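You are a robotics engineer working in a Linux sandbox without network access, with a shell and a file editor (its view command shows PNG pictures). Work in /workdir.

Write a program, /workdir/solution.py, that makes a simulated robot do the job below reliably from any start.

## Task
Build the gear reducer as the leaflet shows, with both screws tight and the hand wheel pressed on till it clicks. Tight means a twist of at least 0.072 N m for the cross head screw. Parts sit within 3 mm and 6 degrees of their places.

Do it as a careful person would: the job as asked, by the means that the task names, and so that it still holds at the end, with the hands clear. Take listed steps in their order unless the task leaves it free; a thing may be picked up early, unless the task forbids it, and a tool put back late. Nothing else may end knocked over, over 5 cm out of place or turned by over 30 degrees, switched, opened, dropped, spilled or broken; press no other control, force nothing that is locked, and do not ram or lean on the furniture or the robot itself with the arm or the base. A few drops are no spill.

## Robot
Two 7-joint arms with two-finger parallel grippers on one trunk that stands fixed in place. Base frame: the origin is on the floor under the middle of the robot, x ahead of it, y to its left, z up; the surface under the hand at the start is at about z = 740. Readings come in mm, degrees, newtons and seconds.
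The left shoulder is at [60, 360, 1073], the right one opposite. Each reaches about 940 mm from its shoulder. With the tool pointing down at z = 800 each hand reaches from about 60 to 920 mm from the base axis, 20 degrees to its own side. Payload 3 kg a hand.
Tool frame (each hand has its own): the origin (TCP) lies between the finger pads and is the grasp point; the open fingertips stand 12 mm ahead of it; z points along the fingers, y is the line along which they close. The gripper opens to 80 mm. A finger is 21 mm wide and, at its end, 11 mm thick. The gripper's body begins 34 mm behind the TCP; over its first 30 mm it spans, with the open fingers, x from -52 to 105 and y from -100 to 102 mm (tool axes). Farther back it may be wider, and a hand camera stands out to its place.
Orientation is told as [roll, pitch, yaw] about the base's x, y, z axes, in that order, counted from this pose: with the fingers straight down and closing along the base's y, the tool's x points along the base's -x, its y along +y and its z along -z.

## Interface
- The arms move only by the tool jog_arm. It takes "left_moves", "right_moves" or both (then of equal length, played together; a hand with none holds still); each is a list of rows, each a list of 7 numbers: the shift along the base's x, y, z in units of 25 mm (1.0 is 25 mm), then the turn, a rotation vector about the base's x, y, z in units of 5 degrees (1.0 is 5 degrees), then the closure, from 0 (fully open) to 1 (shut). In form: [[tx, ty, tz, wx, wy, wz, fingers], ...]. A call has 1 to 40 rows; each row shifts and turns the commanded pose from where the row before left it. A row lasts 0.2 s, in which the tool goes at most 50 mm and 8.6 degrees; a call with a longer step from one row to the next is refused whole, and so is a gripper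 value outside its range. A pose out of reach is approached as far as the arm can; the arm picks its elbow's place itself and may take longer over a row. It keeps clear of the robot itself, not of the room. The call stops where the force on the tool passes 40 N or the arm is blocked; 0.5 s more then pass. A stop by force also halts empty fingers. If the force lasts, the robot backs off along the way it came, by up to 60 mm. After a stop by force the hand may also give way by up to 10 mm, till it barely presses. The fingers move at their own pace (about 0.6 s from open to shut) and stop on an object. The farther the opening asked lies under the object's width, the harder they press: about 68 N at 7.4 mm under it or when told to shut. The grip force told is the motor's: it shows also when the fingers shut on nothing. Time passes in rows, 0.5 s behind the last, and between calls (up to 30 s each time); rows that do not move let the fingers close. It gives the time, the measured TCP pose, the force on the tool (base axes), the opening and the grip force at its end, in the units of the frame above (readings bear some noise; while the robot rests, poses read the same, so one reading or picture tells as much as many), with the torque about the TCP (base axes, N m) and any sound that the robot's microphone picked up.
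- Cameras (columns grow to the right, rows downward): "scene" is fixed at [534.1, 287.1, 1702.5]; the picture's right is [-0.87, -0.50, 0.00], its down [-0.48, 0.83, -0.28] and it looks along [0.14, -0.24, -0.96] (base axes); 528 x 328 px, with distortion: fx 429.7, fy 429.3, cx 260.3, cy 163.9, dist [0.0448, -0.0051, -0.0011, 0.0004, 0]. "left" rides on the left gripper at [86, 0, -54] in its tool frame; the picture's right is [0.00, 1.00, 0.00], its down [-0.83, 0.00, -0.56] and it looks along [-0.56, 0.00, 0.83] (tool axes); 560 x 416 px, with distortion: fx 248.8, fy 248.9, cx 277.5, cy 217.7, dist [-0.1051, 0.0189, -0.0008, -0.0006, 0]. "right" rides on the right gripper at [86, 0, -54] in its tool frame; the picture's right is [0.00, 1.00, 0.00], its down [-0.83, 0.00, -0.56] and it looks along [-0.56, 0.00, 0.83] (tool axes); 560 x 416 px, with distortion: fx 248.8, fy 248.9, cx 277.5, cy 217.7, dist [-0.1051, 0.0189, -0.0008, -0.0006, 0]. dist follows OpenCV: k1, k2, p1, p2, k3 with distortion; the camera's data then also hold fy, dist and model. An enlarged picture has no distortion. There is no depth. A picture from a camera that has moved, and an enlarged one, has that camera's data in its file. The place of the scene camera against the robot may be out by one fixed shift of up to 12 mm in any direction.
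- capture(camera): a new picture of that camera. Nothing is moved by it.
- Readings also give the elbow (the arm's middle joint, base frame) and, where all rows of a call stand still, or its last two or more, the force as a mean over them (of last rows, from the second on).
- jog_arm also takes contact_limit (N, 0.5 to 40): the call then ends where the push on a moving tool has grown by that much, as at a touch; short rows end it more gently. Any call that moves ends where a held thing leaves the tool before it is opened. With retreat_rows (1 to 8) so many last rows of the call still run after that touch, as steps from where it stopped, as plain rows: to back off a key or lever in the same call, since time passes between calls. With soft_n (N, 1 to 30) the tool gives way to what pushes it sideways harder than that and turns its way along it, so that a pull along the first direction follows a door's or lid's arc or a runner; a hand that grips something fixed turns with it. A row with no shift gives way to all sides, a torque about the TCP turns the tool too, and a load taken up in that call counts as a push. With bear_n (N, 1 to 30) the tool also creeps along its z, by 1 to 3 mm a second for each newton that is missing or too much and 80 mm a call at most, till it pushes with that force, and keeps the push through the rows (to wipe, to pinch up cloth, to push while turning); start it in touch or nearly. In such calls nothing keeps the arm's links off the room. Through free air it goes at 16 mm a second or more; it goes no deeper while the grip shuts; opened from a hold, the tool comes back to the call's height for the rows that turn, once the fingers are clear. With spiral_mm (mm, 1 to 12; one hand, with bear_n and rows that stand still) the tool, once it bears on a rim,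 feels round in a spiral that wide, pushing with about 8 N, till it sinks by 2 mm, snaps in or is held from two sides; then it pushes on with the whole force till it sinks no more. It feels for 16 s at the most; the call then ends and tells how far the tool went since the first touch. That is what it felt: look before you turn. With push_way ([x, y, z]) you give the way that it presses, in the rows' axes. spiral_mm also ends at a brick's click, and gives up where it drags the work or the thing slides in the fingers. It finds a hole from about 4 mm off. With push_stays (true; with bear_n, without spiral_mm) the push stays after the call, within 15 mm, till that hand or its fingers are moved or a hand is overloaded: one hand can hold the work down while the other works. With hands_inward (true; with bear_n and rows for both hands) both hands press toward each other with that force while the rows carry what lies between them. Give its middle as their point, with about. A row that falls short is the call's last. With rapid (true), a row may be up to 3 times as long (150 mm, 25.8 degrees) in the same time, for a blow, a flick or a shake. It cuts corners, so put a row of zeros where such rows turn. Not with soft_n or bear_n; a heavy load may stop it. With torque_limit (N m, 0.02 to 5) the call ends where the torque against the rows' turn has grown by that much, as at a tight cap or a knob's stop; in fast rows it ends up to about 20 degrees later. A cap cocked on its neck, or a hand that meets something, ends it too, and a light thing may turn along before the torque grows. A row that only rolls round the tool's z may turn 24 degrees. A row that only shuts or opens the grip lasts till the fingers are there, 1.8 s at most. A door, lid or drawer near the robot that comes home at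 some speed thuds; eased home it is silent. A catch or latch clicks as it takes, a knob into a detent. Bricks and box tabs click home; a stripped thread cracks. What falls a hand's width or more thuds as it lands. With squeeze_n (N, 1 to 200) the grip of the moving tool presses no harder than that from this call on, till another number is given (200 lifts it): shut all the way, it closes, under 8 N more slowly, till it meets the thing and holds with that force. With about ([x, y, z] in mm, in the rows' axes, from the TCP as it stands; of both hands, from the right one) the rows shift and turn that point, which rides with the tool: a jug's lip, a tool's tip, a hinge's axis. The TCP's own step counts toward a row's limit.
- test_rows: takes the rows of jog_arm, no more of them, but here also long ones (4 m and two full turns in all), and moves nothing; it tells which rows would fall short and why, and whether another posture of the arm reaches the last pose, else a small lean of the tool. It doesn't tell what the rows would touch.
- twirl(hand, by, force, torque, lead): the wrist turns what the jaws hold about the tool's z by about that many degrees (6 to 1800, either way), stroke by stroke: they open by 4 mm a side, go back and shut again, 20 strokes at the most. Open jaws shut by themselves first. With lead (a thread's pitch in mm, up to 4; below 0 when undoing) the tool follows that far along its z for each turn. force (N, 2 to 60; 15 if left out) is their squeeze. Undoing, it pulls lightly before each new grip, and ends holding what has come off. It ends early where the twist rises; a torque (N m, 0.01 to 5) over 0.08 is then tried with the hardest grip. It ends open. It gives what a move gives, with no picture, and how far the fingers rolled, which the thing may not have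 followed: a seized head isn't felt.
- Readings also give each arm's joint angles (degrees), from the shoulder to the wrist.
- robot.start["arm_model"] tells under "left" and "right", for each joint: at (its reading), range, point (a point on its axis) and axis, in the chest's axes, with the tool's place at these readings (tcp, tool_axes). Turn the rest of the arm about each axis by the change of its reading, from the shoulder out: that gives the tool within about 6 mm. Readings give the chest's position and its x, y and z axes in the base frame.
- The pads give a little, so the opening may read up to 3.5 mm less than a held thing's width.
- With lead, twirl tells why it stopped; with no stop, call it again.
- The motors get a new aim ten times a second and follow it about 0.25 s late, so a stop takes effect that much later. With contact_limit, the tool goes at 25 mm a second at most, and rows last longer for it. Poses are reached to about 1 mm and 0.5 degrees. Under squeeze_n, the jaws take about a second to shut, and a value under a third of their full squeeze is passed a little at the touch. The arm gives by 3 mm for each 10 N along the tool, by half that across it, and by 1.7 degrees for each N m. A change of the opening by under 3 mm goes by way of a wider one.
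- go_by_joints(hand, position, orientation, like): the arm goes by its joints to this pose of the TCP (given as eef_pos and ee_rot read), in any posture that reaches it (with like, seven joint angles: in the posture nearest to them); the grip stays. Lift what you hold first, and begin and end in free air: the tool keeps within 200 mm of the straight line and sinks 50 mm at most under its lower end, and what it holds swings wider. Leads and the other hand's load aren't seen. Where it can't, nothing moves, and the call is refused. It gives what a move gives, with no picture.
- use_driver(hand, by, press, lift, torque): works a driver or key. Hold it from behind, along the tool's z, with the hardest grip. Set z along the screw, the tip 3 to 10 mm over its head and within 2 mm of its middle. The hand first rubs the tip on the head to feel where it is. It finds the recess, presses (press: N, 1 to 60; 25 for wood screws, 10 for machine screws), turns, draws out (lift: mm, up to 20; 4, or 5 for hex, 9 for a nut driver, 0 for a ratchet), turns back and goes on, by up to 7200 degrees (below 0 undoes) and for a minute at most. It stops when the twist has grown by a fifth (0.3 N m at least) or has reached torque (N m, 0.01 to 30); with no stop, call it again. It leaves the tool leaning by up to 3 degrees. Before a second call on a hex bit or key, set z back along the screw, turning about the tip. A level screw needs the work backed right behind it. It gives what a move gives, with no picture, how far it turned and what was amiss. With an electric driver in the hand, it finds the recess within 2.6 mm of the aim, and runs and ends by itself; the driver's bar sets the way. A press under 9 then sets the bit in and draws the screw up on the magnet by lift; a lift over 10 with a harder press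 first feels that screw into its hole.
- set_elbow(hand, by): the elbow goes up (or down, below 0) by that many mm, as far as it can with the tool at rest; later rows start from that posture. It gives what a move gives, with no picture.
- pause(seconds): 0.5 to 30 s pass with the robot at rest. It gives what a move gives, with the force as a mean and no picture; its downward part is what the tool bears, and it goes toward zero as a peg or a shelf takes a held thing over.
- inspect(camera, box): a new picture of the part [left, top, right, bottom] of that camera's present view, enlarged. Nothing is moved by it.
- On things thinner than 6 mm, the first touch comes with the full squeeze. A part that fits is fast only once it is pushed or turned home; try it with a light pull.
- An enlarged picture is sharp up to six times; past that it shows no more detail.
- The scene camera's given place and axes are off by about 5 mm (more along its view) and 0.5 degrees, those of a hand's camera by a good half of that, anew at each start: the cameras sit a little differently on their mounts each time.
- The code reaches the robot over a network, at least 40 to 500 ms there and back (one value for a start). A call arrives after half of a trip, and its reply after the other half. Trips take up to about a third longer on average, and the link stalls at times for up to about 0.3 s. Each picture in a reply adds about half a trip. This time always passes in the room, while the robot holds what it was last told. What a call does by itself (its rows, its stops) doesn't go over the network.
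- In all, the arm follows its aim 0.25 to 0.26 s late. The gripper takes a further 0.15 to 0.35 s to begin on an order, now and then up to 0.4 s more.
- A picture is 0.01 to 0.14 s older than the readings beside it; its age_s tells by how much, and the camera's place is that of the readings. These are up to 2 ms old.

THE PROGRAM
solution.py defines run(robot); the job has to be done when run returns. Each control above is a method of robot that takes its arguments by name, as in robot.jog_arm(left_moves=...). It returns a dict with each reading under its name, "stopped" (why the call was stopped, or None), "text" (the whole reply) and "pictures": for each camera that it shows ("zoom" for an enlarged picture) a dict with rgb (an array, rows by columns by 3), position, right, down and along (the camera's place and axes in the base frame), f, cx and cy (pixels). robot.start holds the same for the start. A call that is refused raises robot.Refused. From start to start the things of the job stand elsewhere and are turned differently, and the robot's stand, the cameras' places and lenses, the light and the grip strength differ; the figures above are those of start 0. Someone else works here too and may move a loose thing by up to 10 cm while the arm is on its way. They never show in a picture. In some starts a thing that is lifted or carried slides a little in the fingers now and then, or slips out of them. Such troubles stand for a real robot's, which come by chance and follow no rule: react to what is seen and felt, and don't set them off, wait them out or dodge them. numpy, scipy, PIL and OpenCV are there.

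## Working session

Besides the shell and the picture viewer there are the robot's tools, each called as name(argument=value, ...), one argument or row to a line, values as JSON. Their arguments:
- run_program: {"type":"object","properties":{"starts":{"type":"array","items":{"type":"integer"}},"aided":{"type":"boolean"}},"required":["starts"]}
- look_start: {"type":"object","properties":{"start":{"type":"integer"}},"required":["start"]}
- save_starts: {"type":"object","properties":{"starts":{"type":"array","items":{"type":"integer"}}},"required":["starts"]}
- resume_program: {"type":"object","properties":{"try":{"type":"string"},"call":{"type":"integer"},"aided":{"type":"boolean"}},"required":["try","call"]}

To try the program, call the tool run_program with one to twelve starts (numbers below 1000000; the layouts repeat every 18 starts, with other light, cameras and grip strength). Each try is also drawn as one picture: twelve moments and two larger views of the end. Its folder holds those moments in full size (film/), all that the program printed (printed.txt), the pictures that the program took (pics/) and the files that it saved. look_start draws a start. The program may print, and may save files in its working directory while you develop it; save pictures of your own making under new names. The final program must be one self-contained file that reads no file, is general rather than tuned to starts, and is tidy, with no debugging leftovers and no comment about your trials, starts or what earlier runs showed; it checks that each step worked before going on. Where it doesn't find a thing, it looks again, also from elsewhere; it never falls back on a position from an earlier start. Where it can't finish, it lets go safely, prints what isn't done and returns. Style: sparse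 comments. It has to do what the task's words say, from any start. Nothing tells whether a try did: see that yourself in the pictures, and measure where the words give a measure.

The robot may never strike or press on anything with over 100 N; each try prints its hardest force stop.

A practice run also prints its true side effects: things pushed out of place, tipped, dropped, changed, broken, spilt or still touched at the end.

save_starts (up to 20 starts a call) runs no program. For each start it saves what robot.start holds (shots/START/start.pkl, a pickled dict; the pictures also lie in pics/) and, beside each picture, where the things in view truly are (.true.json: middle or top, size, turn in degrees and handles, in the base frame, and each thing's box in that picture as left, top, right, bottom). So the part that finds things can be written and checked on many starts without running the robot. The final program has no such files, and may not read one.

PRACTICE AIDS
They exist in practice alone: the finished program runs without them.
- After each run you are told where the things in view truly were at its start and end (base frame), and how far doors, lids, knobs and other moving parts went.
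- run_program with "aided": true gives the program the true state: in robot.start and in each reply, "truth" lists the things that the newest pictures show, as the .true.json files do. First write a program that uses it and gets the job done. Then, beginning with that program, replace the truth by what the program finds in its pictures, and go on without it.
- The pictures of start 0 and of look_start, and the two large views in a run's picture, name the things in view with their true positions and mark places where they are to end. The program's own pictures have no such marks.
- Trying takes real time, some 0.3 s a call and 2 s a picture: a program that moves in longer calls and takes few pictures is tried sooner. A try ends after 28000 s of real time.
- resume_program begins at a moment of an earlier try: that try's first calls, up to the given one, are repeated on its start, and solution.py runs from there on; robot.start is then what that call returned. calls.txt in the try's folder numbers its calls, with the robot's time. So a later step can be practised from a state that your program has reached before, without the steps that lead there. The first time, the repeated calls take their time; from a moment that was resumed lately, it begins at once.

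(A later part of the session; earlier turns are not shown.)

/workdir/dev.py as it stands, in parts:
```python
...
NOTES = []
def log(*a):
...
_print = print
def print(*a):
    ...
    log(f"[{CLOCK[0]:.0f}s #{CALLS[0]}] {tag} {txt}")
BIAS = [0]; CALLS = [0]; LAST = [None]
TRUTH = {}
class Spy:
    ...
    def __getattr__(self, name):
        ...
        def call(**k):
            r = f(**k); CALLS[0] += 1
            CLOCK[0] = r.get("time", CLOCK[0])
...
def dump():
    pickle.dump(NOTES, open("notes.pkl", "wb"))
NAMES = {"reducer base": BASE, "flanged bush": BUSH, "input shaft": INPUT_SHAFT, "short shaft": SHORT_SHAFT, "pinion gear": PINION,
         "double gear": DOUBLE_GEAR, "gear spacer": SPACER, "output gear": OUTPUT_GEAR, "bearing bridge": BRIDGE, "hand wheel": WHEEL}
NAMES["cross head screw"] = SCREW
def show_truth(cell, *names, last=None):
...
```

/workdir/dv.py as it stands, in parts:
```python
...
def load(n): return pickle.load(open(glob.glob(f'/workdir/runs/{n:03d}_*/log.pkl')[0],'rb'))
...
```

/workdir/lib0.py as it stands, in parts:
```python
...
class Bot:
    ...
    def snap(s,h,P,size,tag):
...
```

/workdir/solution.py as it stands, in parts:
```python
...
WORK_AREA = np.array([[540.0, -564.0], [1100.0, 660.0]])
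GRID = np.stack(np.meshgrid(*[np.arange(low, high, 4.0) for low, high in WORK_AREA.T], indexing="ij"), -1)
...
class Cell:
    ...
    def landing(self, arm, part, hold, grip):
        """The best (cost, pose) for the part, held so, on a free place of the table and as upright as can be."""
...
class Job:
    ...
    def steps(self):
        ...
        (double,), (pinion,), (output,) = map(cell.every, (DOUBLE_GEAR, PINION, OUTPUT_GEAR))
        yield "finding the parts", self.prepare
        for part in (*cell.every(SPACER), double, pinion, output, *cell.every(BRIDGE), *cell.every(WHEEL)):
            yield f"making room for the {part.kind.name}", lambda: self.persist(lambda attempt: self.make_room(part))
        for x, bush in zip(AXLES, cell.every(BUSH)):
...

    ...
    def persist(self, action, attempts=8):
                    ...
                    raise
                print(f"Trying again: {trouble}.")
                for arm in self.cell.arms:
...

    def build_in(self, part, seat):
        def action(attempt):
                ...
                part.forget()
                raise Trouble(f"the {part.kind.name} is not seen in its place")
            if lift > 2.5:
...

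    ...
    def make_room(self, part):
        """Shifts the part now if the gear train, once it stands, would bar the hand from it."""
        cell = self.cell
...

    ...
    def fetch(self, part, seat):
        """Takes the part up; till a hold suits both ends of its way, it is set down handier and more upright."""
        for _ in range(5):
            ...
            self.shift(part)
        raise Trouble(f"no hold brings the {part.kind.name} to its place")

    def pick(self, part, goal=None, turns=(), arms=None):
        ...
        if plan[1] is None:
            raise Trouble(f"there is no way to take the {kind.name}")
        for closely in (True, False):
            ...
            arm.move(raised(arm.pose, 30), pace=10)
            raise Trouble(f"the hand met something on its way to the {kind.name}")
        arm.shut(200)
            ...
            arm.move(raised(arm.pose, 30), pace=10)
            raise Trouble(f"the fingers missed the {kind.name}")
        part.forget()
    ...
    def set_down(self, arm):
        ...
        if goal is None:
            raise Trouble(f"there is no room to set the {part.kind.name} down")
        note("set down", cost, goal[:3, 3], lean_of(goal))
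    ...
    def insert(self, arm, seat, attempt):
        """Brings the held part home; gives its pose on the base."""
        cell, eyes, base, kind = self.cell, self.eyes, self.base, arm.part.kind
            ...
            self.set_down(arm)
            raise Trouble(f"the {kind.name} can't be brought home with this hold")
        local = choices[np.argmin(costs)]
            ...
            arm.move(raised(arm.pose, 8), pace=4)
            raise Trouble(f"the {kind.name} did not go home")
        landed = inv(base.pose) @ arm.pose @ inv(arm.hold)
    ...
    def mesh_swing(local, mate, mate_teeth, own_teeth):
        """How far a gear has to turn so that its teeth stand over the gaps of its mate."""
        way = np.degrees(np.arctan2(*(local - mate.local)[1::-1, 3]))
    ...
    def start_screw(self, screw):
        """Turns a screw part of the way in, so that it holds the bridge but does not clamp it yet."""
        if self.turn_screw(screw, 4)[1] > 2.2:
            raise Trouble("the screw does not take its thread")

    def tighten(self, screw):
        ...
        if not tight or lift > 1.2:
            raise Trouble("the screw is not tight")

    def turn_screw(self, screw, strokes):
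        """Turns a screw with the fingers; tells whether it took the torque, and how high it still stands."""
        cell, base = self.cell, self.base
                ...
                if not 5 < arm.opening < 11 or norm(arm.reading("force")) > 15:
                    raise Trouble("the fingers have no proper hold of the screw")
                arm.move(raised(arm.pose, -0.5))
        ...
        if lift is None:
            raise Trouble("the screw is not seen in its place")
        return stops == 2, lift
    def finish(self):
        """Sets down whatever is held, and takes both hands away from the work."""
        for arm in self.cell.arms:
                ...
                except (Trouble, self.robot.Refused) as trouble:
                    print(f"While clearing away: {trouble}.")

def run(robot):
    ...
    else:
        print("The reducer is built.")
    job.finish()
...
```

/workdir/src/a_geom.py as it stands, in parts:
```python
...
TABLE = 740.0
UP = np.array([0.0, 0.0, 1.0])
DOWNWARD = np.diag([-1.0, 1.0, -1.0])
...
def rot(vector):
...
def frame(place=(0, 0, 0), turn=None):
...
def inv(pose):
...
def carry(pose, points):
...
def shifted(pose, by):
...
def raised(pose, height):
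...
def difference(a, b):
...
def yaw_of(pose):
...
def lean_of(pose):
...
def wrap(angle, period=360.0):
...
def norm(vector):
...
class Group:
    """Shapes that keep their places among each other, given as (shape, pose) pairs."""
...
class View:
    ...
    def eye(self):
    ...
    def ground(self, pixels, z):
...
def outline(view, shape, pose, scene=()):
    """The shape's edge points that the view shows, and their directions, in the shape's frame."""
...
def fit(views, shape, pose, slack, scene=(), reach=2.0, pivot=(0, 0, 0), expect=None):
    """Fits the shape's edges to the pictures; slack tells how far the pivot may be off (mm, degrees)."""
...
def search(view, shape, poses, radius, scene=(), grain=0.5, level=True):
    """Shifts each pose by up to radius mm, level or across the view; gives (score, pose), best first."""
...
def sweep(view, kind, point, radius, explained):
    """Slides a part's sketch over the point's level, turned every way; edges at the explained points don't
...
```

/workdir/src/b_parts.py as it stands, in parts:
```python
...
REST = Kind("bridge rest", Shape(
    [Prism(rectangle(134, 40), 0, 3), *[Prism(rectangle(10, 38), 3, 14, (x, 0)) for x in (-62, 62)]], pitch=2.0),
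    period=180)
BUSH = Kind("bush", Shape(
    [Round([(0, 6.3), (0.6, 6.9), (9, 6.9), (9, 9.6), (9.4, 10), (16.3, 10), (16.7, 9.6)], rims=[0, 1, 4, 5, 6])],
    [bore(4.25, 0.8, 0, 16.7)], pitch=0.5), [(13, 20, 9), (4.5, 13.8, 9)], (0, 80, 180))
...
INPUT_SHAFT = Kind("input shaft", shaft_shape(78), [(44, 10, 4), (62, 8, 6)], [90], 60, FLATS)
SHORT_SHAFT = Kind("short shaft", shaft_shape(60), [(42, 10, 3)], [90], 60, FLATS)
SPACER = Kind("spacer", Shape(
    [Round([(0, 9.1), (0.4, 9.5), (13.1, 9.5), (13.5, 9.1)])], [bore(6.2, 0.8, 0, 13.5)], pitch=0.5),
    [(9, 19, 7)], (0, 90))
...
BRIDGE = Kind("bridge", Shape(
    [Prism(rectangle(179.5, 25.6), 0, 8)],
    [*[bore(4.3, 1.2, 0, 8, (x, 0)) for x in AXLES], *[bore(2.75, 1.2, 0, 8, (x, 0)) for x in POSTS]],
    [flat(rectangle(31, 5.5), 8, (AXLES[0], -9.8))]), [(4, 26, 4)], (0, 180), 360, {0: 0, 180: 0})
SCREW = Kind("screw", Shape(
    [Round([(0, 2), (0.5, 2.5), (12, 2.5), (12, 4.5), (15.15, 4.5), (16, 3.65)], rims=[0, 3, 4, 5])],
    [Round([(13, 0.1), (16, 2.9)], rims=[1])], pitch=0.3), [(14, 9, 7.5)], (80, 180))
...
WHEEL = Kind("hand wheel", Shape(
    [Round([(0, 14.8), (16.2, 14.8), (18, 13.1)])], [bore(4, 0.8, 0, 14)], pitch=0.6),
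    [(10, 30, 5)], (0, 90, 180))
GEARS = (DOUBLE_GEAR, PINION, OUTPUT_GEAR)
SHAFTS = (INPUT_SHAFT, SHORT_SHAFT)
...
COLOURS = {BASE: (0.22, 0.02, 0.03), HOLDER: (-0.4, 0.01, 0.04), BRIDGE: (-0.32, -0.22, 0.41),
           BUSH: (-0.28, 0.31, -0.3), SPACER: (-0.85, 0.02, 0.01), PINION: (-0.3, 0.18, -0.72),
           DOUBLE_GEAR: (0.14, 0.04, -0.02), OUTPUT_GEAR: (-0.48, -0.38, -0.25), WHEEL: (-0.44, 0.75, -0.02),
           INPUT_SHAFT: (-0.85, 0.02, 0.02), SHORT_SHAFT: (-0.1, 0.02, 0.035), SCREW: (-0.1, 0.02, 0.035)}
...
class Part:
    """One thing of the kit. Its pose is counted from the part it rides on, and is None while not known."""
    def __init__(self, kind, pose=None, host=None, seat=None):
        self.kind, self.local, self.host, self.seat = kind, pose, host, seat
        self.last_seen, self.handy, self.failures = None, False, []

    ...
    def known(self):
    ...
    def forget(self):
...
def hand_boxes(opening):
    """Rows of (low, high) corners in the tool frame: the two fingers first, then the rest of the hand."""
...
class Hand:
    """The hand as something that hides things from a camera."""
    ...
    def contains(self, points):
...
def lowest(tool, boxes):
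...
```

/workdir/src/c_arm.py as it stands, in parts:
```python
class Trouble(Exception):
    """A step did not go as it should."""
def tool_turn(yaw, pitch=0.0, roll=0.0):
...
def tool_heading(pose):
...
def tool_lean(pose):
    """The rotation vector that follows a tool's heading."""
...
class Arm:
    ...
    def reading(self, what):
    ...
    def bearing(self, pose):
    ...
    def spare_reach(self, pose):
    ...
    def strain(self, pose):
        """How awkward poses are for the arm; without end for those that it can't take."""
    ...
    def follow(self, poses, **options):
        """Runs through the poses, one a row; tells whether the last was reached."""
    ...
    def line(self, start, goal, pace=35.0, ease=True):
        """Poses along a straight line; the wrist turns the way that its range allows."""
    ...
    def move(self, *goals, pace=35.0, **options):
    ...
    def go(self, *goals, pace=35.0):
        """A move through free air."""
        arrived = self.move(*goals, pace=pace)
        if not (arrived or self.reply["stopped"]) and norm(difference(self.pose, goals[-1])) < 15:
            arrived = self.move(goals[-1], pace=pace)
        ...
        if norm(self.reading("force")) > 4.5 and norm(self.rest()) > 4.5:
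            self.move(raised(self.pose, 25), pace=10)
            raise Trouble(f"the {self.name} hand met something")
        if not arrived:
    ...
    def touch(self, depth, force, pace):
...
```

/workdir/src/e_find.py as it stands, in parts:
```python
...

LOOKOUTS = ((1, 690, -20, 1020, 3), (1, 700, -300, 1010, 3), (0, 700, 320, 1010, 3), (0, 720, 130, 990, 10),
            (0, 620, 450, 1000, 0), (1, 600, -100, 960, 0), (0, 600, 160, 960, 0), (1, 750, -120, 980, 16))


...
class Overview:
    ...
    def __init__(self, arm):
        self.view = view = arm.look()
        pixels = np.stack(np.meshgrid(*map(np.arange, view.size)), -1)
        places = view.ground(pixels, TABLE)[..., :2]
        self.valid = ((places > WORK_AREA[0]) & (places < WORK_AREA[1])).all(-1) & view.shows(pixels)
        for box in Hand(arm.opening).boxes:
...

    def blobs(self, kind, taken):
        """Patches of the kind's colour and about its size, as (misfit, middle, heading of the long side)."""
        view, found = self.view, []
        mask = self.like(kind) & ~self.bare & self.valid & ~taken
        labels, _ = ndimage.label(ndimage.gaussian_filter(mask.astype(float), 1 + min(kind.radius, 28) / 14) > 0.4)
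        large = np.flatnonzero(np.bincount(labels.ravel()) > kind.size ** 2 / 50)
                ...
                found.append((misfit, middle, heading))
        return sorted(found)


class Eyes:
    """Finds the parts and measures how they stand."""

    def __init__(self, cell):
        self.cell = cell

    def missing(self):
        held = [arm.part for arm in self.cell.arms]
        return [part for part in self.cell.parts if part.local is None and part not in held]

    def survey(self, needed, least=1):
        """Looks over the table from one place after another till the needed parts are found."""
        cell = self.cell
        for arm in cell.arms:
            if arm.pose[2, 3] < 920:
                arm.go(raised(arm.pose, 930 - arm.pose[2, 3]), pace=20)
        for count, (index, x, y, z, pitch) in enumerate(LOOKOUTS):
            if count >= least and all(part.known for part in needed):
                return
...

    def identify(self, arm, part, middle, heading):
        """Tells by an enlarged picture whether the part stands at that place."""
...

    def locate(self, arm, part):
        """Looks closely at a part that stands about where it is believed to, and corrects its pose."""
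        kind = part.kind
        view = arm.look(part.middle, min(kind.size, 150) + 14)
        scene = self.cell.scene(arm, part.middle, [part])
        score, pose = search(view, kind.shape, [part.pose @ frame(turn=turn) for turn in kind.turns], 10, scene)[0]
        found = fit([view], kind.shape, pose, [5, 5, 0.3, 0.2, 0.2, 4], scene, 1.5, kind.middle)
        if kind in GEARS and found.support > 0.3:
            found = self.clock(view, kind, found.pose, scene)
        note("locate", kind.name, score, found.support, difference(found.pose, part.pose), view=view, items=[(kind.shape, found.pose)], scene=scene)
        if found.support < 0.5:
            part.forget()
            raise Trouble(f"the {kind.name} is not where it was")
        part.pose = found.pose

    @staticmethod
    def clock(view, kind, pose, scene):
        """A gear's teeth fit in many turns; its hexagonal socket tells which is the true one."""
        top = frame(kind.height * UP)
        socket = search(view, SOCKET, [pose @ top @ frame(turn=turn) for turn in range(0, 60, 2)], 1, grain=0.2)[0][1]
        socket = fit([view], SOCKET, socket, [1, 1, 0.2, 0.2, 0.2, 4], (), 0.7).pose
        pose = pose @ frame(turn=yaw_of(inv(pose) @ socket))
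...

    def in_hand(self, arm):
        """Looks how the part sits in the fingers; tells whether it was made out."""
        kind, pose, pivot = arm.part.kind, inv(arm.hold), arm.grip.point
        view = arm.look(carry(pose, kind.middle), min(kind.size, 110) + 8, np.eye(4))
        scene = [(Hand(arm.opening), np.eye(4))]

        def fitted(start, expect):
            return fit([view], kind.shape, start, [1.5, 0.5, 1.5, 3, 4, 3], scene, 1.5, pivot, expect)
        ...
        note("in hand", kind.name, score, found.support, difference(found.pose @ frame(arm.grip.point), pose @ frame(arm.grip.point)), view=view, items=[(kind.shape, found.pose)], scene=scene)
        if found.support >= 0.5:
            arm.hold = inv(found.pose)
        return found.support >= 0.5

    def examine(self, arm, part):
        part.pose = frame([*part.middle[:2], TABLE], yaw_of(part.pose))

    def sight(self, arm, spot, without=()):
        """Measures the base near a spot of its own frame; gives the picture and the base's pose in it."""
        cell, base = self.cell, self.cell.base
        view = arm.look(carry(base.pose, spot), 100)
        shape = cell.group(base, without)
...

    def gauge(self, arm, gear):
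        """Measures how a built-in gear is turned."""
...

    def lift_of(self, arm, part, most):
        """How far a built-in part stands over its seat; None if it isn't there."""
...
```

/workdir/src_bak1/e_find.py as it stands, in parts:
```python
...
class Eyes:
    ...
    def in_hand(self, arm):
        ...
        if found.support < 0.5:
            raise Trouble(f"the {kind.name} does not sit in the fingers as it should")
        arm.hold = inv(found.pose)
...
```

```bash
cd /workdir && python3 - <<'E'
def sub(path, old, new, count=1):
    s=open(path).read()
    assert s.count(old)>=1, (path, old[:60])
    open(path,'w').write(s.replace(old,new,count))
e='src/e_find.py'
sub(e,'''        pixels = np.stack(np.meshgrid(*map(np.arange, view.size)), -1)
        places = view.ground(pixels, TABLE)[..., :2]
''','''        pixels = view.pixels
        self.places = places = view.ground(pixels, TABLE)[..., :2]
''')
sub(e,'''    def blobs(self, kind, taken):
        """Patches of the kind's colour and about its size, as (misfit, middle, heading of the long side)."""
        view, found = self.view, []
        mask = self.like(kind) & ~self.bare & self.valid & ~taken
''','''    def blobs(self, kind, riders, taken):
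        """Patches with the colours and about the size of an upright part, as (misfit, middle, heading)."""
        view, found = self.view, []
        mask = np.any([*map(self.like, {kind, *riders})], 0) & ~self.bare & self.valid & ~taken
''')
sub(e,'''        return sorted(found)


class Eyes:''','''        return sorted(found)

    def suspects(self, cell, part):
        """Where a stray part may lie: patches of its colour, or that hide table that used to be bare."""
        kind, cells = part.kind, np.rint((self.places - WORK_AREA[0]) / 4).astype(int)
        was_bare = cell.floor_plan[tuple(np.moveaxis(np.clip(cells, 0, np.array(GRID.shape[:2]) - 1), -1, 0))] > 0
        like = self.like(kind) & ~self.covered([other for other in cell.parts if other is not cell.base], 1)
        mask = (like | (was_bare & ~self.covered(cell.parts, 4))) & ~self.bare & self.valid
        labels, count = ndimage.label(ndimage.gaussian_filter(mask.astype(float), 1.2) > 0.45)
        found = []
        for blob in (labels == label for label in range(1, count + 1)):
            point = self.view.ground(np.argwhere(blob).mean(0)[::-1], TABLE + min(kind.radius, kind.height) / 2)
            size = blob.sum() / silhouette(self.view, kind.cloud - kind.middle + point).sum()
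            misfit = (abs(np.log(size)) + 1.5 * np.mean(~like[blob]) + np.mean(~was_bare[blob])
                      + norm((point - part.last_seen[:3, 3])[:2]) / 400)
            note("suspect", kind.name, misfit, size, np.mean(like[blob]), np.mean(was_bare[blob]), point) if misfit < 4 else 0
            found += [(misfit, point)] * int(misfit < 2.7)
        return [point for _, point in sorted(found, key=lambda entry: entry[0])[:3]]


class Eyes:''')
s=open(e).read()
i=s.index('    def missing(self):'); j=s.index('    def identify(self')
s=s[:i]+'''    def overview(self, arm, pose):
        """Looks over the table from that pose, and takes stock of what stands upright on it."""
        cell = self.cell
        for other in cell.arms:
            if other.pose[2, 3] < 900:
                other.go(raised(other.pose, 915 - other.pose[2, 3]), pace=20)
        if arm.part is None:
            arm.closure = 0.0
        cell.travel(arm, pose)
        over = Overview(arm)
        for part in cell.parts:
            if part.known and part.host is None and part.kind in COLOURS:
                shown = over.covered([part], 0) & over.valid
                if shown.sum() > 40 and over.bare[shown].mean() > 0.6:
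                    part.forget()
            if part.local is None and (part.last_seen is None or part.seat is None):
                riders = [other.kind for other in cell.parts if other.host is part and part is cell.base]
                for misfit, middle, heading in over.blobs(part.kind, riders, over.covered(cell.parts, 3))[:3]:
                    if self.identify(arm, part, middle, heading):
                        break
            if part.kind is BRIDGE and part.known and part.last_seen is None and not cell.every(REST):
                cell.parts += [Part(REST, raised(part.pose, -14))] * int(part.pose[2, 3] > TABLE + 7)
        self.chart(over)
        return over

    def survey(self, needed, least=1):
        """Looks from one place after another till the needed parts are found."""
        for count, (index, pose) in enumerate(LOOKOUTS, 1):
            arm = self.cell.arms[index]
            self.overview(arm, pose)
            for part in needed:
                if part.local is None and part.last_seen is not None and part.seat is None:
                    self.identify(arm, part, part.last_seen[:2, 3], yaw_of(part.last_seen))
            if count >= least and all(part.known for part in needed):
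                return

    def find(self, part):
        """Makes sure that the base and the part are known."""
        cell = self.cell
        for thing in (cell.base, part.host, part):
            if thing is not None and not thing.known and not cell.holding(thing):
                if thing.seat is None or thing.last_seen is None:
                    self.survey([thing])
                if not thing.known and (thing.seat is None or not self.seek(thing)):
                    raise Trouble(f"the {thing.kind.name} is nowhere to be seen")

    def seek(self, part):
        """Looks for a part that may lie anyhow: where it was lost, on the base, and then all over the table."""
        cell, tried = self.cell, []
        if part.last_seen is None:
            part.last_seen = cell.base.pose
        last = part.last_seen[:3, 3]
        above = frame([np.clip(last[0] - 20, 520, 720), np.clip(last[1], -450, 520), 960], tool_turn(0))
        lookouts = [(int(last[1] > 0), above), *sorted(LOOKOUTS, key=lambda entry: norm(entry[1][:3, 3] - last))]
        for count, (index, pose) in enumerate(lookouts):
            points = self.overview(cell.arms[index], pose).suspects(cell, part)
            if count == 1:
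                points.append(last)
            for host in (cell.base, cell.holder)[count == 3:1 + (count == 3)] if count in (1, 3) else ():
                places = [carry(host.pose, [x, 0, 0]) for x in (-81, -27, 27, 81) if host.known]
                points += sorted(places, key=lambda place: norm(place - last))
            for point in points:
                if all(norm((point - other)[:2]) > 20 for other in tried):
                    tried.append(point)
                    if self.examine(part, point):
                        return True
        return False

    def examine(self, part, point):
        """Looks from two sides for a part that lies anyhow near the point; tells whether it is there."""
        cell, kind, views = self.cell, part.kind, []
        point = np.array([*point[:2], TABLE + 15])
        arm = max(cell.arms, key=lambda arm: min(arm.spare_reach(frame(point, DOWNWARD)), 40) + arm.pose[0, 3] / 20)
        for side in (-60, 60):
            poses = np.array([frame([*point[:2], 920], arm.bearing(frame(point))) @ frame([-back, side, 0], DOWNWARD)
                              for back in np.arange(kind.size / 2 - 45, 110, 20)])
            if arm.strain(poses).min() == np.inf:
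                return False
            arm.closure = 0.0
            cell.travel(arm, poses[np.argmin(arm.strain(poses))])
            views.append(arm.look(point, kind.size + 85))
        scene = [(other.kind.shape, other.pose) for other in cell.others(point, 60 + kind.size / 2, [part])]
        top = cell.cloud(point, 30 + kind.size / 4, [part])[:, 2].max(initial=TABLE)
        found = make_out(kind, views, point, top, scene)
        keep_examine(cell, kind, views, point, top, found, scene)
        if found:
            part.pose = settled(kind, found.pose)
        return part.known

'''+s[j:]
s=s.replace('''LOOKOUTS = ((1, 690, -20, 1020, 3), (1, 700, -300, 1010, 3), (0, 700, 320, 1010, 3), (0, 720, 130, 990, 10),
            (0, 620, 450, 1000, 0), (1, 600, -100, 960, 0), (0, 600, 160, 960, 0), (1, 750, -120, 980, 16))
''','''LOOKOUTS = [(arm, frame([x, y, z], tool_turn(0, pitch))) for arm, x, y, z, pitch in (
    (1, 690, -20, 1020, 3), (1, 700, -300, 1010, 3), (0, 700, 320, 1010, 3), (0, 720, 130, 990, 10),
    (0, 620, 450, 1000, 0), (1, 600, -100, 960, 0), (0, 600, 160, 960, 0), (1, 750, -120, 980, 16))]
''')
s=s.replace('''class Eyes:''','''def make_out(kind, views, point, top, scene):
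    """The best fit of a part that lies near the point, no higher than on top, among the things of the scene."""
    guesses = []
    for view, other in (views, views[::-1]):
        explained = [carry(pose, outline(view, shape, pose, scene)[0]) for shape, pose in scene]
        for level in np.arange(TABLE + 6, top + 12, 30) + min(kind.radius, kind.height) / 2:
            found = sweep(view, kind, np.array([*point[:2], level]), 38, np.concatenate([np.zeros((0, 3)), *explained]))
            guesses += [(evidence, pose, view, other) for evidence, pose in found]

    def merit(found):
        return (found.support - 0.35) * np.sqrt(found.count)

    tried, fits = [], []
    for _, pose, view, other in sorted(guesses, key=lambda entry: -entry[0]):
        ends = carry(pose, [kind.middle, kind.middle + [0, 0, 15], kind.middle + [15 * (kind is BRIDGE), 0, 0]])
        if len(tried) < 14 and all(np.abs(ends - before).max() > 5 for before in tried):
            tried.append(ends)
            ray = (view.eye - ends[0]) / (view.eye[2] - ends[0, 2])
            poses = [shifted(pose, ray * height) for height in np.arange(-21, 22, 3)]
            pose = search(other, kind.sketch, poses, 2 * kind.grain, grain=0.7 * kind.grain)[0][1]
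            found = fit(views, kind.sketch, pose, [4, 4, 4, 12, 12, 12], scene, 3 * kind.grain, kind.middle)
            fits += [found] * plausible(kind, found.pose, scene)
    finals = []
    for found in sorted(fits, key=merit)[-3:]:
        for end in (np.eye(4), overturned(kind))[:1 + (kind is SHORT_SHAFT)]:
            poses = [found.pose @ end @ frame(turn=turn) for turn in kind.turns]
            pose = search(views[0], kind.shape, poses, 1.5)[0][1]
            finals.append(fit(views, kind.shape, pose, [2, 2, 2, 4, 4, 4], scene, 1.2, kind.middle))
    best = max(finals, key=merit, default=None)
    note("made out", kind.name, [(round(f.support, 2), f.count, round(lean_of(f.pose))) for f in finals])
    if best is None or best.support < 0.58:
        return None
    if kind is SPACER and best.pose[:3, 2] @ [-0.3, 0, 1] < 0:
        best.pose = best.pose @ overturned(kind)
    return best


def overturned(kind):
    return frame(2 * kind.middle, rot([180, 0, 0]))


def plausible(kind, pose, scene):
    """Whether a part could be there, and not in the table or in another thing."""
    core = carry(pose, 0.85 * (kind.cloud - kind.middle) + kind.middle)
    return bool(core[:, 2].min() > TABLE - 3 and (not scene or Group(scene).contains(core).mean() < 0.3))


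class Eyes:''')
i=s.index('    def locate(self'); j=s.index('    @staticmethod\n    def clock')
s=s[:i]+'''    def locate(self, arm, part):
        """Looks closely at a part that lies about where it is believed to, and corrects its pose."""
        kind, cell = part.kind, self.cell
        view = arm.look(part.middle, min(kind.size, 150) + 14)
        scene = cell.scene(arm, part.middle, [part])
        score, pose = search(view, kind.shape, [part.pose @ frame(turn=turn) for turn in kind.turns], 10, scene)[0]
        tilt = 0.2 if lean_of(pose) < 2 else 2
        found = fit([view], kind.shape, pose, [5, 5, 0.3, tilt, tilt, 4], scene, 1.5, kind.middle)
        if kind in GEARS and found.support > 0.3 and tilt < 1:
            found = self.clock(view, kind, found.pose, scene)
        note("locate", kind.name, score, found.support, difference(found.pose, part.pose), view=view, items=[(kind.shape, found.pose)], scene=scene)
        if found.support < 0.5:
            # The first suspicion falls on the holder.
            (cell.holder if part.host is cell.holder and not part.failures else part).forget()
            part.failures.append(arm.pose)
            raise Trouble(f"the {kind.name} is not where it was")
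        # The part's height is better known than the hand's.
        high = carry(found.pose, kind.middle)[2] - part.middle[2]
        arm.pose, part.pose = raised(arm.pose, -high), settled(kind, raised(found.pose, -high))

'''+s[j:]
s=s.replace('''    def examine(self, arm, part):
        part.pose = frame([*part.middle[:2], TABLE], yaw_of(part.pose))

''','')
s=s.replace('''        scene = [(Hand(arm.opening), np.eye(4))]

        def fitted''','''        near = self.cell.others(arm.pose[:3, 3], 40)
        scene = [(Hand(arm.opening), np.eye(4)), *[(part.kind.shape, inv(arm.pose) @ part.pose) for part in near]]

        def fitted''')
s=s.replace('''    def in_hand(self, arm):
        """Looks how the part sits in the fingers; tells whether it was made out."""''','''    def in_hand(self, arm, least=0.5):
        """Looks how the part sits in the fingers; tells whether it was made out that clearly."""''')
s=s.replace('''        if found.support >= 0.5:
            arm.hold = inv(found.pose)
        return found.support >= 0.5''','''        if found.support >= least:
            arm.hold = inv(found.pose)
        return found.support >= least''')
s=s.replace('''    def sight(self, arm, spot, without=()):''','''    def sight(self, arm, spot, without=(), size=100):''').replace("view = arm.look(carry(base.pose, spot), 100)","view = arm.look(carry(base.pose, spot), size)")
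i=s.index('    def gauge(self'); j=s.index('    def lift_of')
s=s[:i]+'''    def gauge(self, arm, part, turns):
        """Measures how a built-in part is turned; it may be off by any of the turns."""
        kind = part.kind
        view = arm.look(part.middle, kind.size + 6)
        scene = self.cell.scene(arm, part.middle, [part])
        score, pose = search(view, kind.shape, [part.pose @ frame(turn=turn) for turn in turns], 2.5, scene, 0.4)[0]
        found = fit([view], kind.shape, pose, [2, 2, 1, 0.5, 0.5, 4], scene, 1.0, kind.middle)
        note("gauge", kind.name, score, found.support, difference(found.pose, part.pose), yaw_of(found.pose), view=view, items=[(kind.shape, found.pose)], scene=scene)
        if found.support > 0.4:
            part.local = part.local @ frame(turn=difference(found.pose, part.pose)[5])

'''+s[j:]
open(e,'w').write(s)
E
cat > src/f_job.py <<'E'


# ---------------------------------------------------------------- the job

SCREW_TORQUE = 0.13
STROKE = 240


class Job:
    def __init__(self, robot):
        self.robot = robot
        self.cell = Cell(robot)
        self.eyes = Eyes(self.cell)
        self.base = self.cell.base

    def steps(self):
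        """The leaflet's steps, as (name, action, its arguments)."""
        *parts, wheel = kit = self.cell.kit
        first, second = self.cell.every(SCREW)
        return [("finding the parts", self.prepare),
                *[(f"making room for the {part.kind.name}", self.make_room, part) for part in kit
                  if part.kind not in (BUSH, SCREW, *SHAFTS)],
                *[(f"fitting the {part.kind.name}", self.build_in, part) for part in parts],
                ("starting the first screw", self.start_screw, first),
                ("tightening the second screw", self.tighten, second),
                ("tightening the first screw", self.tighten, first),
                ("pressing on the hand wheel", self.build_in, wheel)]

    def persist(self, action, *arguments):
        """Repeats an action after each mishap, from the state in which that left things, while there is hope."""
        mishaps = []
        while True:
            try:
                return action(*arguments)
            except (Trouble, self.robot.Refused) as trouble:
                mishaps.append(str(trouble))
                for arm in self.cell.arms:
                    if arm.part is not None and not arm.loaded:
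                        arm.part.last_seen, arm.part = arm.pose, None
                if len(mishaps) == 14 or mishaps[-5:].count(str(trouble)) == 5:
                    raise
                print(f"Trying again: {trouble}.")

    def prepare(self):
        for arm in self.cell.arms:
            arm.open_to(48)
            if not arm.calibrate():
                arm.go(frame([600, 300 * arm.side, 1000], tool_turn(0, 10)))
                arm.calibrate()
        self.eyes.survey(list(self.cell.parts), least=3)

    def make_room(self, part):
        """Shifts the part now if the gear train, once it stands, would bar the hand from it."""
        self.eyes.find(part)
        if self.cell.holding(part) or (not part.handy and self.cell.plan(part, foresee=True)[0] > 25):
            self.shift(part)

    def build_in(self, part):
        self.eyes.find(part)
        arm = self.cell.holding(part) or self.fetch(part)
        self.let_go(arm, self.insert(arm), self.base)
        lift = self.eyes.lift_of(arm, part, part.seat.entry)
        show_truth(self.cell, "reducer base", *[n for n, k in NAMES.items() if k is part.kind], last=part)
        if lift is None or lift > 2.5:
            part.forget()
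            raise Trouble(f"the {part.kind.name} is not seen in its place")
        if part.kind in SHAFTS:
            self.eyes.gauge(arm, part, range(-30, 30, 3))

    # ------------------------------------------------------------ taking up and setting down

    def fetch(self, part):
        """Takes the part up; till a hold suits both ends of its way, it is set down handier and more upright."""
        for _ in range(6):
            upright = lean_of(part.pose) < 2
            limit = np.inf if part.kind.rests[0] or (upright and part.handy) else 25
            if (upright or part.kind not in GEARS) and self.cell.plan(part)[0] < limit:
                return self.pick(part)
            self.shift(part)
            self.eyes.find(part)
        raise Trouble(f"no hold brings the {part.kind.name} to its place")

    def shift(self, part):
        def effort(arm):
            cost, _, hold, grip = self.cell.plan(part, True, [arm])
            landings = [] if hold is None else self.cell.landings(arm, part, hold, grip, part.middle)
            return cost + landings[0][0] if landings else np.inf

        self.set_down(self.cell.holding(part) or self.pick(part, True, [min(self.cell.arms, key=effort)]))

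    def pick(self, part, rough=False, arms=None):
        cell, kind = self.cell, part.kind
        for closely in (False, True):
            cost, arm, hold, grip = cell.plan(part, rough, arms)
            if arm is None:
                part.forget()
                raise Trouble(f"there is no way to take the {kind.name}")
            arms, tool = [arm], part.pose @ hold
            # The hold counts as failed till the fingers have the part.
            part.failures.append(tool)
            arm.closure = 1 - (grip.width + 10) / 80
            cell.travel(arm, raised(tool, 45))
            if not closely:
                part.failures.pop()
                self.eyes.locate(arm, part)
        note("pick", kind.name, arm.name, cost, tool_heading(tool), tool_lean(tool), arm.spare_reach(tool), carry(inv(hold), grip.point), grip.point[2], lean_of(part.pose))
        arm.go(raised(tool, 16), pace=20)
        gap = lowest(tool, hand_boxes(grip.width + 10)) - TABLE
        if arm.touch(16 + (gap + 1.5) * (gap < 1.5), 5, 4):
            arm.move(raised(arm.pose, 0.6))
        if arm.pose[2, 3] > tool[2, 3] + 3.5:
            arm.move(raised(arm.pose, 30), pace=10)
            raise Trouble(f"the hand met something on its way to the {kind.name}")
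        arm.shut(200)
        note("gripped", arm.opening, arm.reading("force"), arm.pose[2, 3] - tool[2, 3])
        part.forget()
        if not -4.5 < arm.opening - grip.width < 3:
            arm.open_to(max(arm.opening, grip.width) + 8)
            arm.move(raised(arm.pose, 30), pace=10)
            raise Trouble(f"the fingers missed the {kind.name}")
        part.failures.pop()
        arm.part, arm.hold, arm.grip, arm.tries = part, hold, grip, 0
        arm.go(raised(arm.pose, 22), pace=10)
        return arm

    def set_down(self, arm):
        cell, part = self.cell, arm.part

        def outlook(landing):
            cost, pose = landing[0], settled(part.kind, landing[1], 25)
            ahead = cell.plan(part, pose=pose, foresee=True)[0]
            return cost + (ahead if ahead < 40 else min(ahead, 40 + min(cell.plan(part, True, pose=pose)[0], 200)))

        self.eyes.in_hand(arm)
        landings = cell.landings(arm, part, arm.hold, arm.grip, arm.pose[:3, 3])
        if not landings:
            raise Trouble(f"there is no room to set the {part.kind.name} down")
        cost, goal = min(landings[:4], key=outlook)
        note("set down", cost, goal[:3, 3], lean_of(goal))
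        part.failures.append(goal @ arm.hold)
        cell.travel(arm, raised(goal @ arm.hold, 8))
        part.failures.pop()
        self.lower(arm)

    def lower(self, arm):
        """Lets the held part down where it is, till something bears it."""
        part = arm.part
        for _ in range(8):
            if arm.bear(3) > 1.5:
                break
        self.let_go(arm, arm.pose @ inv(arm.hold))
        if lean_of(part.pose) < 10 and part.kind.rests[0] == 0:
            part.pose = frame([*part.middle[:2], TABLE], yaw_of(part.pose))
        else:
            part.forget()
        part.handy = True

    def let_go(self, arm, local, host=None):
        part = arm.part
        arm.open_to(arm.grip.width + 6)
        part.local, part.host, arm.part = local, host, None
        arm.move(raised(arm.pose, 6), raised(arm.pose, 45), pace=15)

    # ------------------------------------------------------------ putting in

    def insert(self, arm):
        """Brings the held part home; gives its pose on the base."""
        cell, eyes, base, part = self.cell, self.eyes, self.base, arm.part
        kind, seat = part.kind, part.seat
        choices = [seat.local @ frame(turn=turn) for turn in seat.turns]
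        goals = [raised(base.pose @ local, seat.drop + 2) for local in choices]
        costs = cell.awkwardness(arm, part, arm.hold, arm.grip, goals)
        arm.tries += 1
        if costs.min() == np.inf or arm.tries > 3:
            self.set_down(arm)
            raise Trouble(f"the {kind.name} can't be brought home with this hold")
        local = choices[np.argmin(costs)]
        part.failures.append(base.pose @ local @ arm.hold)
        # From straight over the base, the bridge would hide it.
        hovers = [raised(base.pose @ frame([0, aside, 0]) @ local @ arm.hold, seat.entry + 10)
                  for aside in ((50, -50) if kind is BRIDGE else [0])]
        cell.travel(arm, max(hovers, key=arm.spare_reach))
        if not eyes.in_hand(arm):
            self.set_down(arm)
            raise Trouble(f"the {kind.name} does not sit in the fingers as it should")
        eyes.sight(arm, seat.place + min(seat.entry, 20) * UP * (kind is not BRIDGE), size=max(100, 0.9 * kind.size))
        if seat.mesh:
            eyes.gauge(arm, seat.mesh[0], np.arange(-6, 6.1, 1.5))
        goal = base.pose @ local @ arm.hold
        if kind is BRIDGE:
            arm.go(raised(goal, seat.entry + 10), pace=15)
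        arm.go(raised(goal, seat.entry + 1.5), pace=4)
        if seat.mesh and self.sink(arm, goal, seat.entry, 16):
            swung = local @ frame(turn=self.mesh_swing(local, *seat.mesh))
            arm.move(arm.pose @ inv(local @ arm.hold) @ swung @ arm.hold, pace=4)
        home = self.click(arm, goal) if kind is WHEEL else self.sink(arm, raised(goal, seat.drop), seat.entry - seat.drop)
        arm.bear(1.5, 5)
        if home and kind is not WHEEL:
            eyes.in_hand(arm, 0.7)
        landed = inv(base.pose) @ arm.pose @ inv(arm.hold)
        note("landed", difference(landed, local))
        if not home or (kind is not WHEEL and (landed[2, 3] > local[2, 3] + seat.drop + 4.5 or lean_of(landed) > 15)):
            arm.move(raised(arm.pose, 8), pace=4)
            raise Trouble(f"the {kind.name} did not go home")
        return frame(seat.place, yaw_of(local if kind is BRIDGE else landed))

    @staticmethod
    def mesh_swing(local, mate, mate_teeth, own_teeth):
        """How far a gear has to turn so that its teeth stand over the gaps of its mate."""
        way = np.degrees(np.arctan2(*(local - mate.local)[1::-1, 3]))
        shares = [(heading - yaw_of(pose)) * count / 360 - phase for heading, pose, (count, phase)
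                  in ((way, mate.local, mate_teeth), (way + 180, local, own_teeth))]
        return wrap(sum(shares) - 0.5, 1) * 360 / own_teeth[0]

    def sink(self, arm, goal, rim, stop=0.0):
        """Lets the part slide down under a light push, past the rim to its seat or to that height over it."""
        def short():
            return arm.pose[2, 3] - goal[2, 3] - stop

        def glide():
            if stop:
                arm.move(raised(arm.pose, -short()), pace=4, contact_limit=6, soft_n=1)
            return stop and short() < 2

        if glide():
            return True
        for push, wiggle in ((5, 0), (6, 70), (10, 70)):
            for _ in range(6):
                felt = arm.bear(push, 8 if stop else 8 + int(max(0, short()) / 3), wiggle / max(arm.part.kind.radius, 14))
                note("bear", push, difference(arm.pose, goal), arm.reading("force"))
                if felt > 0.6 * push or (stop and short() < 10):
                    break
            if push == 5 and short() + stop > rim - max(3.5, rim / 5):
                arm.bear(8, spiral=3)
                note("spiral", difference(arm.pose, goal), arm.reading("force"))
                continue
            if short() < 2.2 or (felt < 0.6 * push and glide()):
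                break
        return short() < 2.5

    def click(self, arm, goal):
        """Presses the hand wheel on till it is heard to snap."""
        arm.heard = ""
        if self.sink(arm, raised(goal, 5), arm.part.seat.entry - 5):
            for push in (12, 20, 30):
                if "snap" in arm.heard or "click" in arm.heard:
                    break
                arm.bear(push)
                note("press", push, arm.heard, difference(arm.pose, goal), arm.reading("force"))
        return "snap" in arm.heard or "click" in arm.heard

    # ------------------------------------------------------------ the screws

    def start_screw(self, screw):
        """Turns a screw part of the way in, so that it holds the bridge but does not clamp it yet."""
        if self.turn_screw(screw, 4)[1] > 2.4:
            raise Trouble("the screw does not take its thread")

    def tighten(self, screw):
        tight, lift = self.turn_screw(screw, 10)
        if not tight or lift > 1.4:
            raise Trouble("the screw is not tight")

    def turn_screw(self, screw, strokes):
        """Turns a screw with the fingers; tells whether it took the torque, and how high it still stands."""
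        cell, base = self.cell, self.base
        if screw.host is not base:
            self.build_in(screw)
        self.eyes.find(screw)
        screw.local = frame(screw.seat.place - 3 * UP)
        arm = max(cell.arms, key=lambda arm: min(arm.spare_reach(frame(screw.middle, DOWNWARD)), 60) + arm.pose[0, 3] / 100)
        heading = arm.bearing(screw.pose) - 45 * arm.side + STROKE / 2
        arm.closure = 1 - 15 / 80
        cell.travel(arm, frame(screw.middle + 46 * UP, tool_turn(heading)))
        self.eyes.sight(arm, carry(screw.local, 12 * UP), [screw])
        arm.go(frame(screw.middle + 24 * UP, tool_turn(heading)), pace=10)
        stops = 0
        try:
            for _ in range(strokes):
                arm.swivel(wrap(heading - tool_heading(arm.pose) - STROKE / 2) + STROKE / 2, 8.4)
                # The fingertips feel for the bridge and rise off it, lest their rubbing pass for a tight screw.
                if not arm.touch(13, 3, 2) or arm.pose[2, 3] > screw.middle[2] + 19.5:
                    raise Trouble("the fingers do not get down beside the screw")
                low = arm.pose[2, 3] - screw.middle[2]
                arm.move(raised(arm.pose, 1.8))
                arm.shut(35)
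                if not 5 < arm.opening < 11 or norm(arm.reading("force")) > 15:
                    raise Trouble("the fingers have no proper hold of the screw")
                arm.move(raised(arm.pose, -0.5))
                arm.swivel(-STROKE, 4 if stops else 8, torque_limit=SCREW_TORQUE)
                note("stroke", arm.opening, low, wrap(heading - tool_heading(arm.pose) - 120) + 120, arm.reading("torque"), arm.reading("force"))
                stops = stops + 1 if "torque" in (arm.reply["stopped"] or "") else 0
                arm.open_to(15)
                if stops == 2:
                    break
                arm.move(raised(arm.pose, 1.5))
        finally:
            arm.open_to(15)
            arm.move(raised(arm.pose, 6), raised(arm.pose, 35), pace=15)
        lift = self.eyes.lift_of(arm, screw, 6)
        show_truth(self.cell, "reducer base", "cross head screw", last=screw)
        if lift is None:
            screw.forget()
            raise Trouble("the screw is not seen in its place")
        return stops == 2, lift

    def finish(self):
        """Sets down whatever is held, and takes both hands away from the work."""
        for arm in self.cell.arms:
            for action in (self.set_down, self.lower, self.cell.park):
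                try:
                    if arm.loaded or action == self.cell.park:
                        action(arm)
                except (Trouble, self.robot.Refused) as trouble:
                    print(f"While clearing away: {trouble}.")


def run(robot):
    job = Job(robot)
    steps = job.steps()
    try:
        while steps:
            note("=====", steps[0][0])
            job.persist(*steps[0][1:])
            steps.pop(0)
        print("The reducer is built.")
    except (Trouble, robot.Refused) as trouble:
        print(f"Stopped, since {trouble}. Not done: {', '.join(step[0] for step in steps)}.")
    finally:
        job.finish()
E
```

```text
(no output)
```

```bash
cd /workdir && python3 - <<'E'
def sub(path, old, new, count=1):
    s=open(path).read()
    assert s.count(old)>=1, (path, old[:60])
    open(path,'w').write(s.replace(old,new,count))
e='src/e_find.py'
sub(e,'''    def overview(self, arm, pose):
        """Looks over the table from that pose, and takes stock of what stands upright on it."""''','''    def overview(self, arm, pose, astray=None):
        """Looks over the table from that pose, and takes stock of what stands upright on it."""''')
sub(e,"if part.local is None and (part.last_seen is None or part.seat is None):","if part.local is None and part is not astray and not cell.holding(part):")
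sub(e,"points = self.overview(cell.arms[index], pose).suspects(cell, part)","points = self.overview(cell.arms[index], pose, part).suspects(cell, part)")
sub(e,'''            if count == 1:
                points.append(last)
            for host in (cell.base, cell.holder)[count == 3:1 + (count == 3)] if count in (1, 3) else ():
                places = [carry(host.pose, [x, 0, 0]) for x in (-81, -27, 27, 81) if host.known]
                points += sorted(places, key=lambda place: norm(place - last))
''','''            host = {1: cell.base, 3: cell.holder}.get(count)
            if host and host.known:
                places = [last, *carry(host.pose, np.outer([-81, -27, 27, 81], [1, 0, 0]))]
                points += sorted(places, key=lambda place: norm(place - last))
''')
sub(e,'''            # The first suspicion falls on the holder.
            (cell.holder if part.host is cell.holder and not part.failures else part).forget()
            part.failures.append(arm.pose)
''','''            part.misses += 1
            (cell.holder if part.host is cell.holder and part.misses == 1 else part).forget()
''')
b='src/b_parts.py'
sub(b,"self.last_seen, self.handy, self.failures = None, False, []","self.last_seen, self.handy, self.misses, self.failures = None, False, 0, []")
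c='src/c_arm.py'
sub(c,'''        arrived = self.move(*goals, pace=pace)
''','''        before = [self.pose, *goals][-2]
        arrived = self.move(*goals, pace=pace)
''')
sub(c,"            self.move(raised(self.pose, 25), pace=10)\n","            self.follow(self.line(self.pose, before, 8)[:4])\n")
f='src/f_job.py'
sub(f,'''        self.eyes.find(part)
        arm = self.cell.holding(part) or self.fetch(part)
''','''        self.eyes.find(part)
        if part.known and self.fell_home(part):
            return
        arm = self.cell.holding(part) or self.fetch(part)
''')
sub(f,'''    # ------------------------------------------------------------ taking up''','''    def fell_home(self, part):
        """Whether a part that was lost has turned up in its seat; it then stays there."""
        local = inv(self.base.pose) @ part.pose
        off = local[:3, 3] - part.seat.place
        if norm(off[:2]) > 3 or off[2] > 2.5 or lean_of(local) > 8 or (part.kind is BRIDGE and abs(yaw_of(local)) > 6):
            return False
        part.local, part.host = frame(part.seat.place, yaw_of(local)), self.base
        return True

    # ------------------------------------------------------------ taking up''')
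sub(f,'''                if not arm.touch(13, 3, 2) or arm.pose[2, 3] > screw.middle[2] + 19.5:
                    raise Trouble("the fingers do not get down beside the screw")
''','''                if not arm.touch(14, 3, 2):
                    raise Trouble("the fingers do not find the bridge")
''')
d='dev.py'
s=open(d).read()
s=s.replace('''BIAS = [0]; CALLS''','''EXAMS = []
def keep_examine(cell, kind, views, point, top, found, scene):
    tr = [t for t in TRUTH.get("now", []) if NAMES.get(t["name"]) is kind and norm(np.subtract(t["centre"], point)[:2]) < 70]
    EXAMS.append(dict(kind=kind.name, views=[dict(rgb=v.rgb, f=v.f, centre=v.centre, pose=v.pose) for v in views], point=point, top=top,
                      scene=[(p.kind.name, p.pose) for p in cell.parts if p.known and any(p.kind.shape is s and np.allclose(p.pose, q) for s, q in scene)],
                      found=found and found.pose, truth=tr, note=len(NOTES)))
    for v in views:
        note("examine", len(EXAMS) - 1, kind.name, *([found.support, carry(found.pose, kind.middle), lean_of(found.pose)] if found else ["-", point]), view=v,
             items=[(kind.shape, found.pose)] if found else [], scene=scene)
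    log("      truth", [(t["centre"], t["yaw"], t["tilt"]) for t in tr])
JOB = []; DROPS = {}; RNG = [None]
_job_init = Job.__init__
def _init(self, robot):
    _job_init(self, robot); JOB.append(self)
Job.__init__ = _init
def inject(f, k):
    """opens the fingers in mid carry"""
    if not JOB or not DROPS or set(k) - {"left_moves", "right_moves"}: return None
    key = next(iter(k)); arm = JOB[0].cell.arms[key[0] == "r"]; rows = k[key]
    if arm.part is None or rows[0][6] != 1.0: return None
    i = JOB[0].cell.kit.index(arm.part)
    if i not in DROPS: return None
    moving = [n for n, r in enumerate(rows) if norm(r[:6]) > 0.01]
    if DROPS[i] >= len(moving):
        DROPS[i] -= len(moving); return None
    n = moving[DROPS.pop(i)]
    wide = 1 - (arm.grip.width + 5) / 80
    if n: f(**{key: rows[:n]})
    f(**{key: [[*(np.array(r[:6]) * 0.5).tolist(), wide] for r in rows[n:n + 2]]})
    r = f(**{key: [[0, 0, 0.3, 0, 0, 0, wide]] * 2 + [[0, 0, 0, 0, 0, 0, 1.0]] * 5})
    r["stopped"] = "injected: the held thing left the tool"
    return r
CALLS''')
s=s.replace("r = f(**k); CALLS[0] += 1","r = (inject(f, k) if name == 'jog_arm' else None) or f(**k); CALLS[0] += 1")
s=s.replace('''    pickle.dump(NOTES, open("notes.pkl", "wb"))''','''    pickle.dump(NOTES, open("notes.pkl", "wb")); pickle.dump(EXAMS, open("exams.pkl", "wb"))''')
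open(d,'w').write(s)
E
cat > t13.py <<'E'
from sv import *
import solution as M
from solution import *
import time
class FA:
    loaded=False; part=None
    def __init__(s,vd): s.v=mkview(M,vd); s.pose=vd['tool']; s.opening=vd['opening']
    def look(s,*a): return s.v
class R: start=pickle.load(open('/workdir/shots/0/start.pkl','rb')); Refused=KeyError
def setup(d,ks=None):
    job=Job(R); c=job.cell
    for t in d['truth']:
        K=NAMES.get(t['name']); P=frame([*t['centre'][:2],t['foot_top_z'][0]],t['yaw'])
        if K is INPUT_SHAFT: c.holder.local=P@frame([86,0,-4])
        if K is BRIDGE: c.parts.append(Part(REST,raised(P,-14)))
        for p in c.every(K):
            if p.local is None: p.local=P; break
    for k in range(len(d['views'])): job.eyes.chart(Overview(FA(d['views'][k])))
    return job
def rp(hold): return Rotation.from_matrix(hold[:3,:3]@DOWNWARD).as_euler("xyz",degrees=True)[:2].round()
def fake(job,out,loud=12):
    c=job.cell
    def pick(part,rough=False,arms=None):
        cost,arm,hold,grip=c.plan(part,rough,arms)
        if arm is None: raise Trouble(part.kind.name+' NONE')
        if cost>loud or rough: out.append(f'{"SHIFT " if rough else ""}{part.kind.name} {cost:.0f}{arm.name[0]} rp{rp(hold)} pad{carry(inv(hold),grip.point)[[0,2]].round(1)} sp{arm.spare_reach(part.pose@hold):.0f}')
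        arm.pose=part.pose@hold; part.forget(); arm.part,arm.hold,arm.grip=part,hold,grip
        return arm
    def travel(arm,goal): arm.pose=goal
    def lower(arm):
        p=arm.part; g=raised(arm.pose,-8)@inv(arm.hold); t=lean_of(g); rest=p.kind.rests[np.abs(p.kind.rests-t).argmin()]
        out.append(f'->{g[:2,3].round()} t{t:.0f}')
        if rest==80 and p.kind is BUSH: rest=90
        ax=np.cross(UP,g[:3,2]); g[:3,:3]=rot(ax/max(norm(ax),1e-9)*(rest-t))@g[:3,:3]
        p.local=settled(p.kind,raised(g,-30)); p.handy=True; arm.part=None
    def build_in(part):
        arm=job.fetch(part); arm.part=None
        part.host,part.local=c.base,part.seat.local
    job.pick=pick; job.lower=lower; c.travel=travel; job.eyes.in_hand=lambda a:True
    job.build_in=build_in; job.turn_screw=lambda s,n:(True,0); job.prepare=lambda:0
def dry(job):
    out=[]; fake(job,out)
    try:
        for n,st,*a in job.steps(): st(*a)
    except Trouble as t: out.append('!!!! '+str(t))
    return out
if __name__=='__main__':
  M.note=lambda *a,**k:0
  for n,(s,d) in enumerate(surveys()):
    if n%2!=int(sys.argv[1]): continue
    job=setup(d); t0=time.time()
    out=dry(job)
    M._print(s,s%18,f'{time.time()-t0:.0f}s','; '.join(out),flush=True)
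E
./build.sh exp0.py && (export OMP_NUM_THREADS=1; timeout 560 python3 t13.py 0 > o0.txt 2>&1 & timeout 560 python3 t13.py 1 > o1.txt 2>&1; wait; cat o0.txt o1.txt | sed -e 's/  */ /g' -e 's/\[ /[/g')
```

```text
110 2 16s SHIFT bridge 25r rp[-7. -24.] pad[-32.9 22.1] sp6; ->[660. -424.] t3; bush 20l rp[0. -24.] pad[6. 10.5] sp17
112 4 5s SHIFT bridge 21l rp[0. 0.] pad[-54. 10.5] sp10; ->[660. 336.] t0
114 6 5s input shaft 12l rp[0. -16.] pad[-0. 4.] sp10
116 8 4s bush 18l rp[0. -24.] pad[6. 10.5] sp21
118 10 5s SHIFT bridge 22l rp[3. -24.] pad[-32.9 20.6] sp8; ->[660. 536.] t3
122 14 6s SHIFT bridge 33r rp[0. -32.] pad[-61.1 47.2] sp11; ->[660. -404.] t3
111 3 7s bridge 22l rp[0. -16.] pad[-17.3 14. ] sp7
113 5 7s 
115 7 9s !!!! bridge NONE
117 9 6s 
120 12 6s SHIFT bridge 28l rp[10. -24.] pad[-32.9 20.6] sp7; ->[660. 516.] t6
124 16 17s SHIFT bridge 32r rp[0. -24.] pad[-65.8 38.3] sp6; ->[800. -244.] t3; spacer 16l rp[0. 8.] pad[-3. 9.] sp16
```

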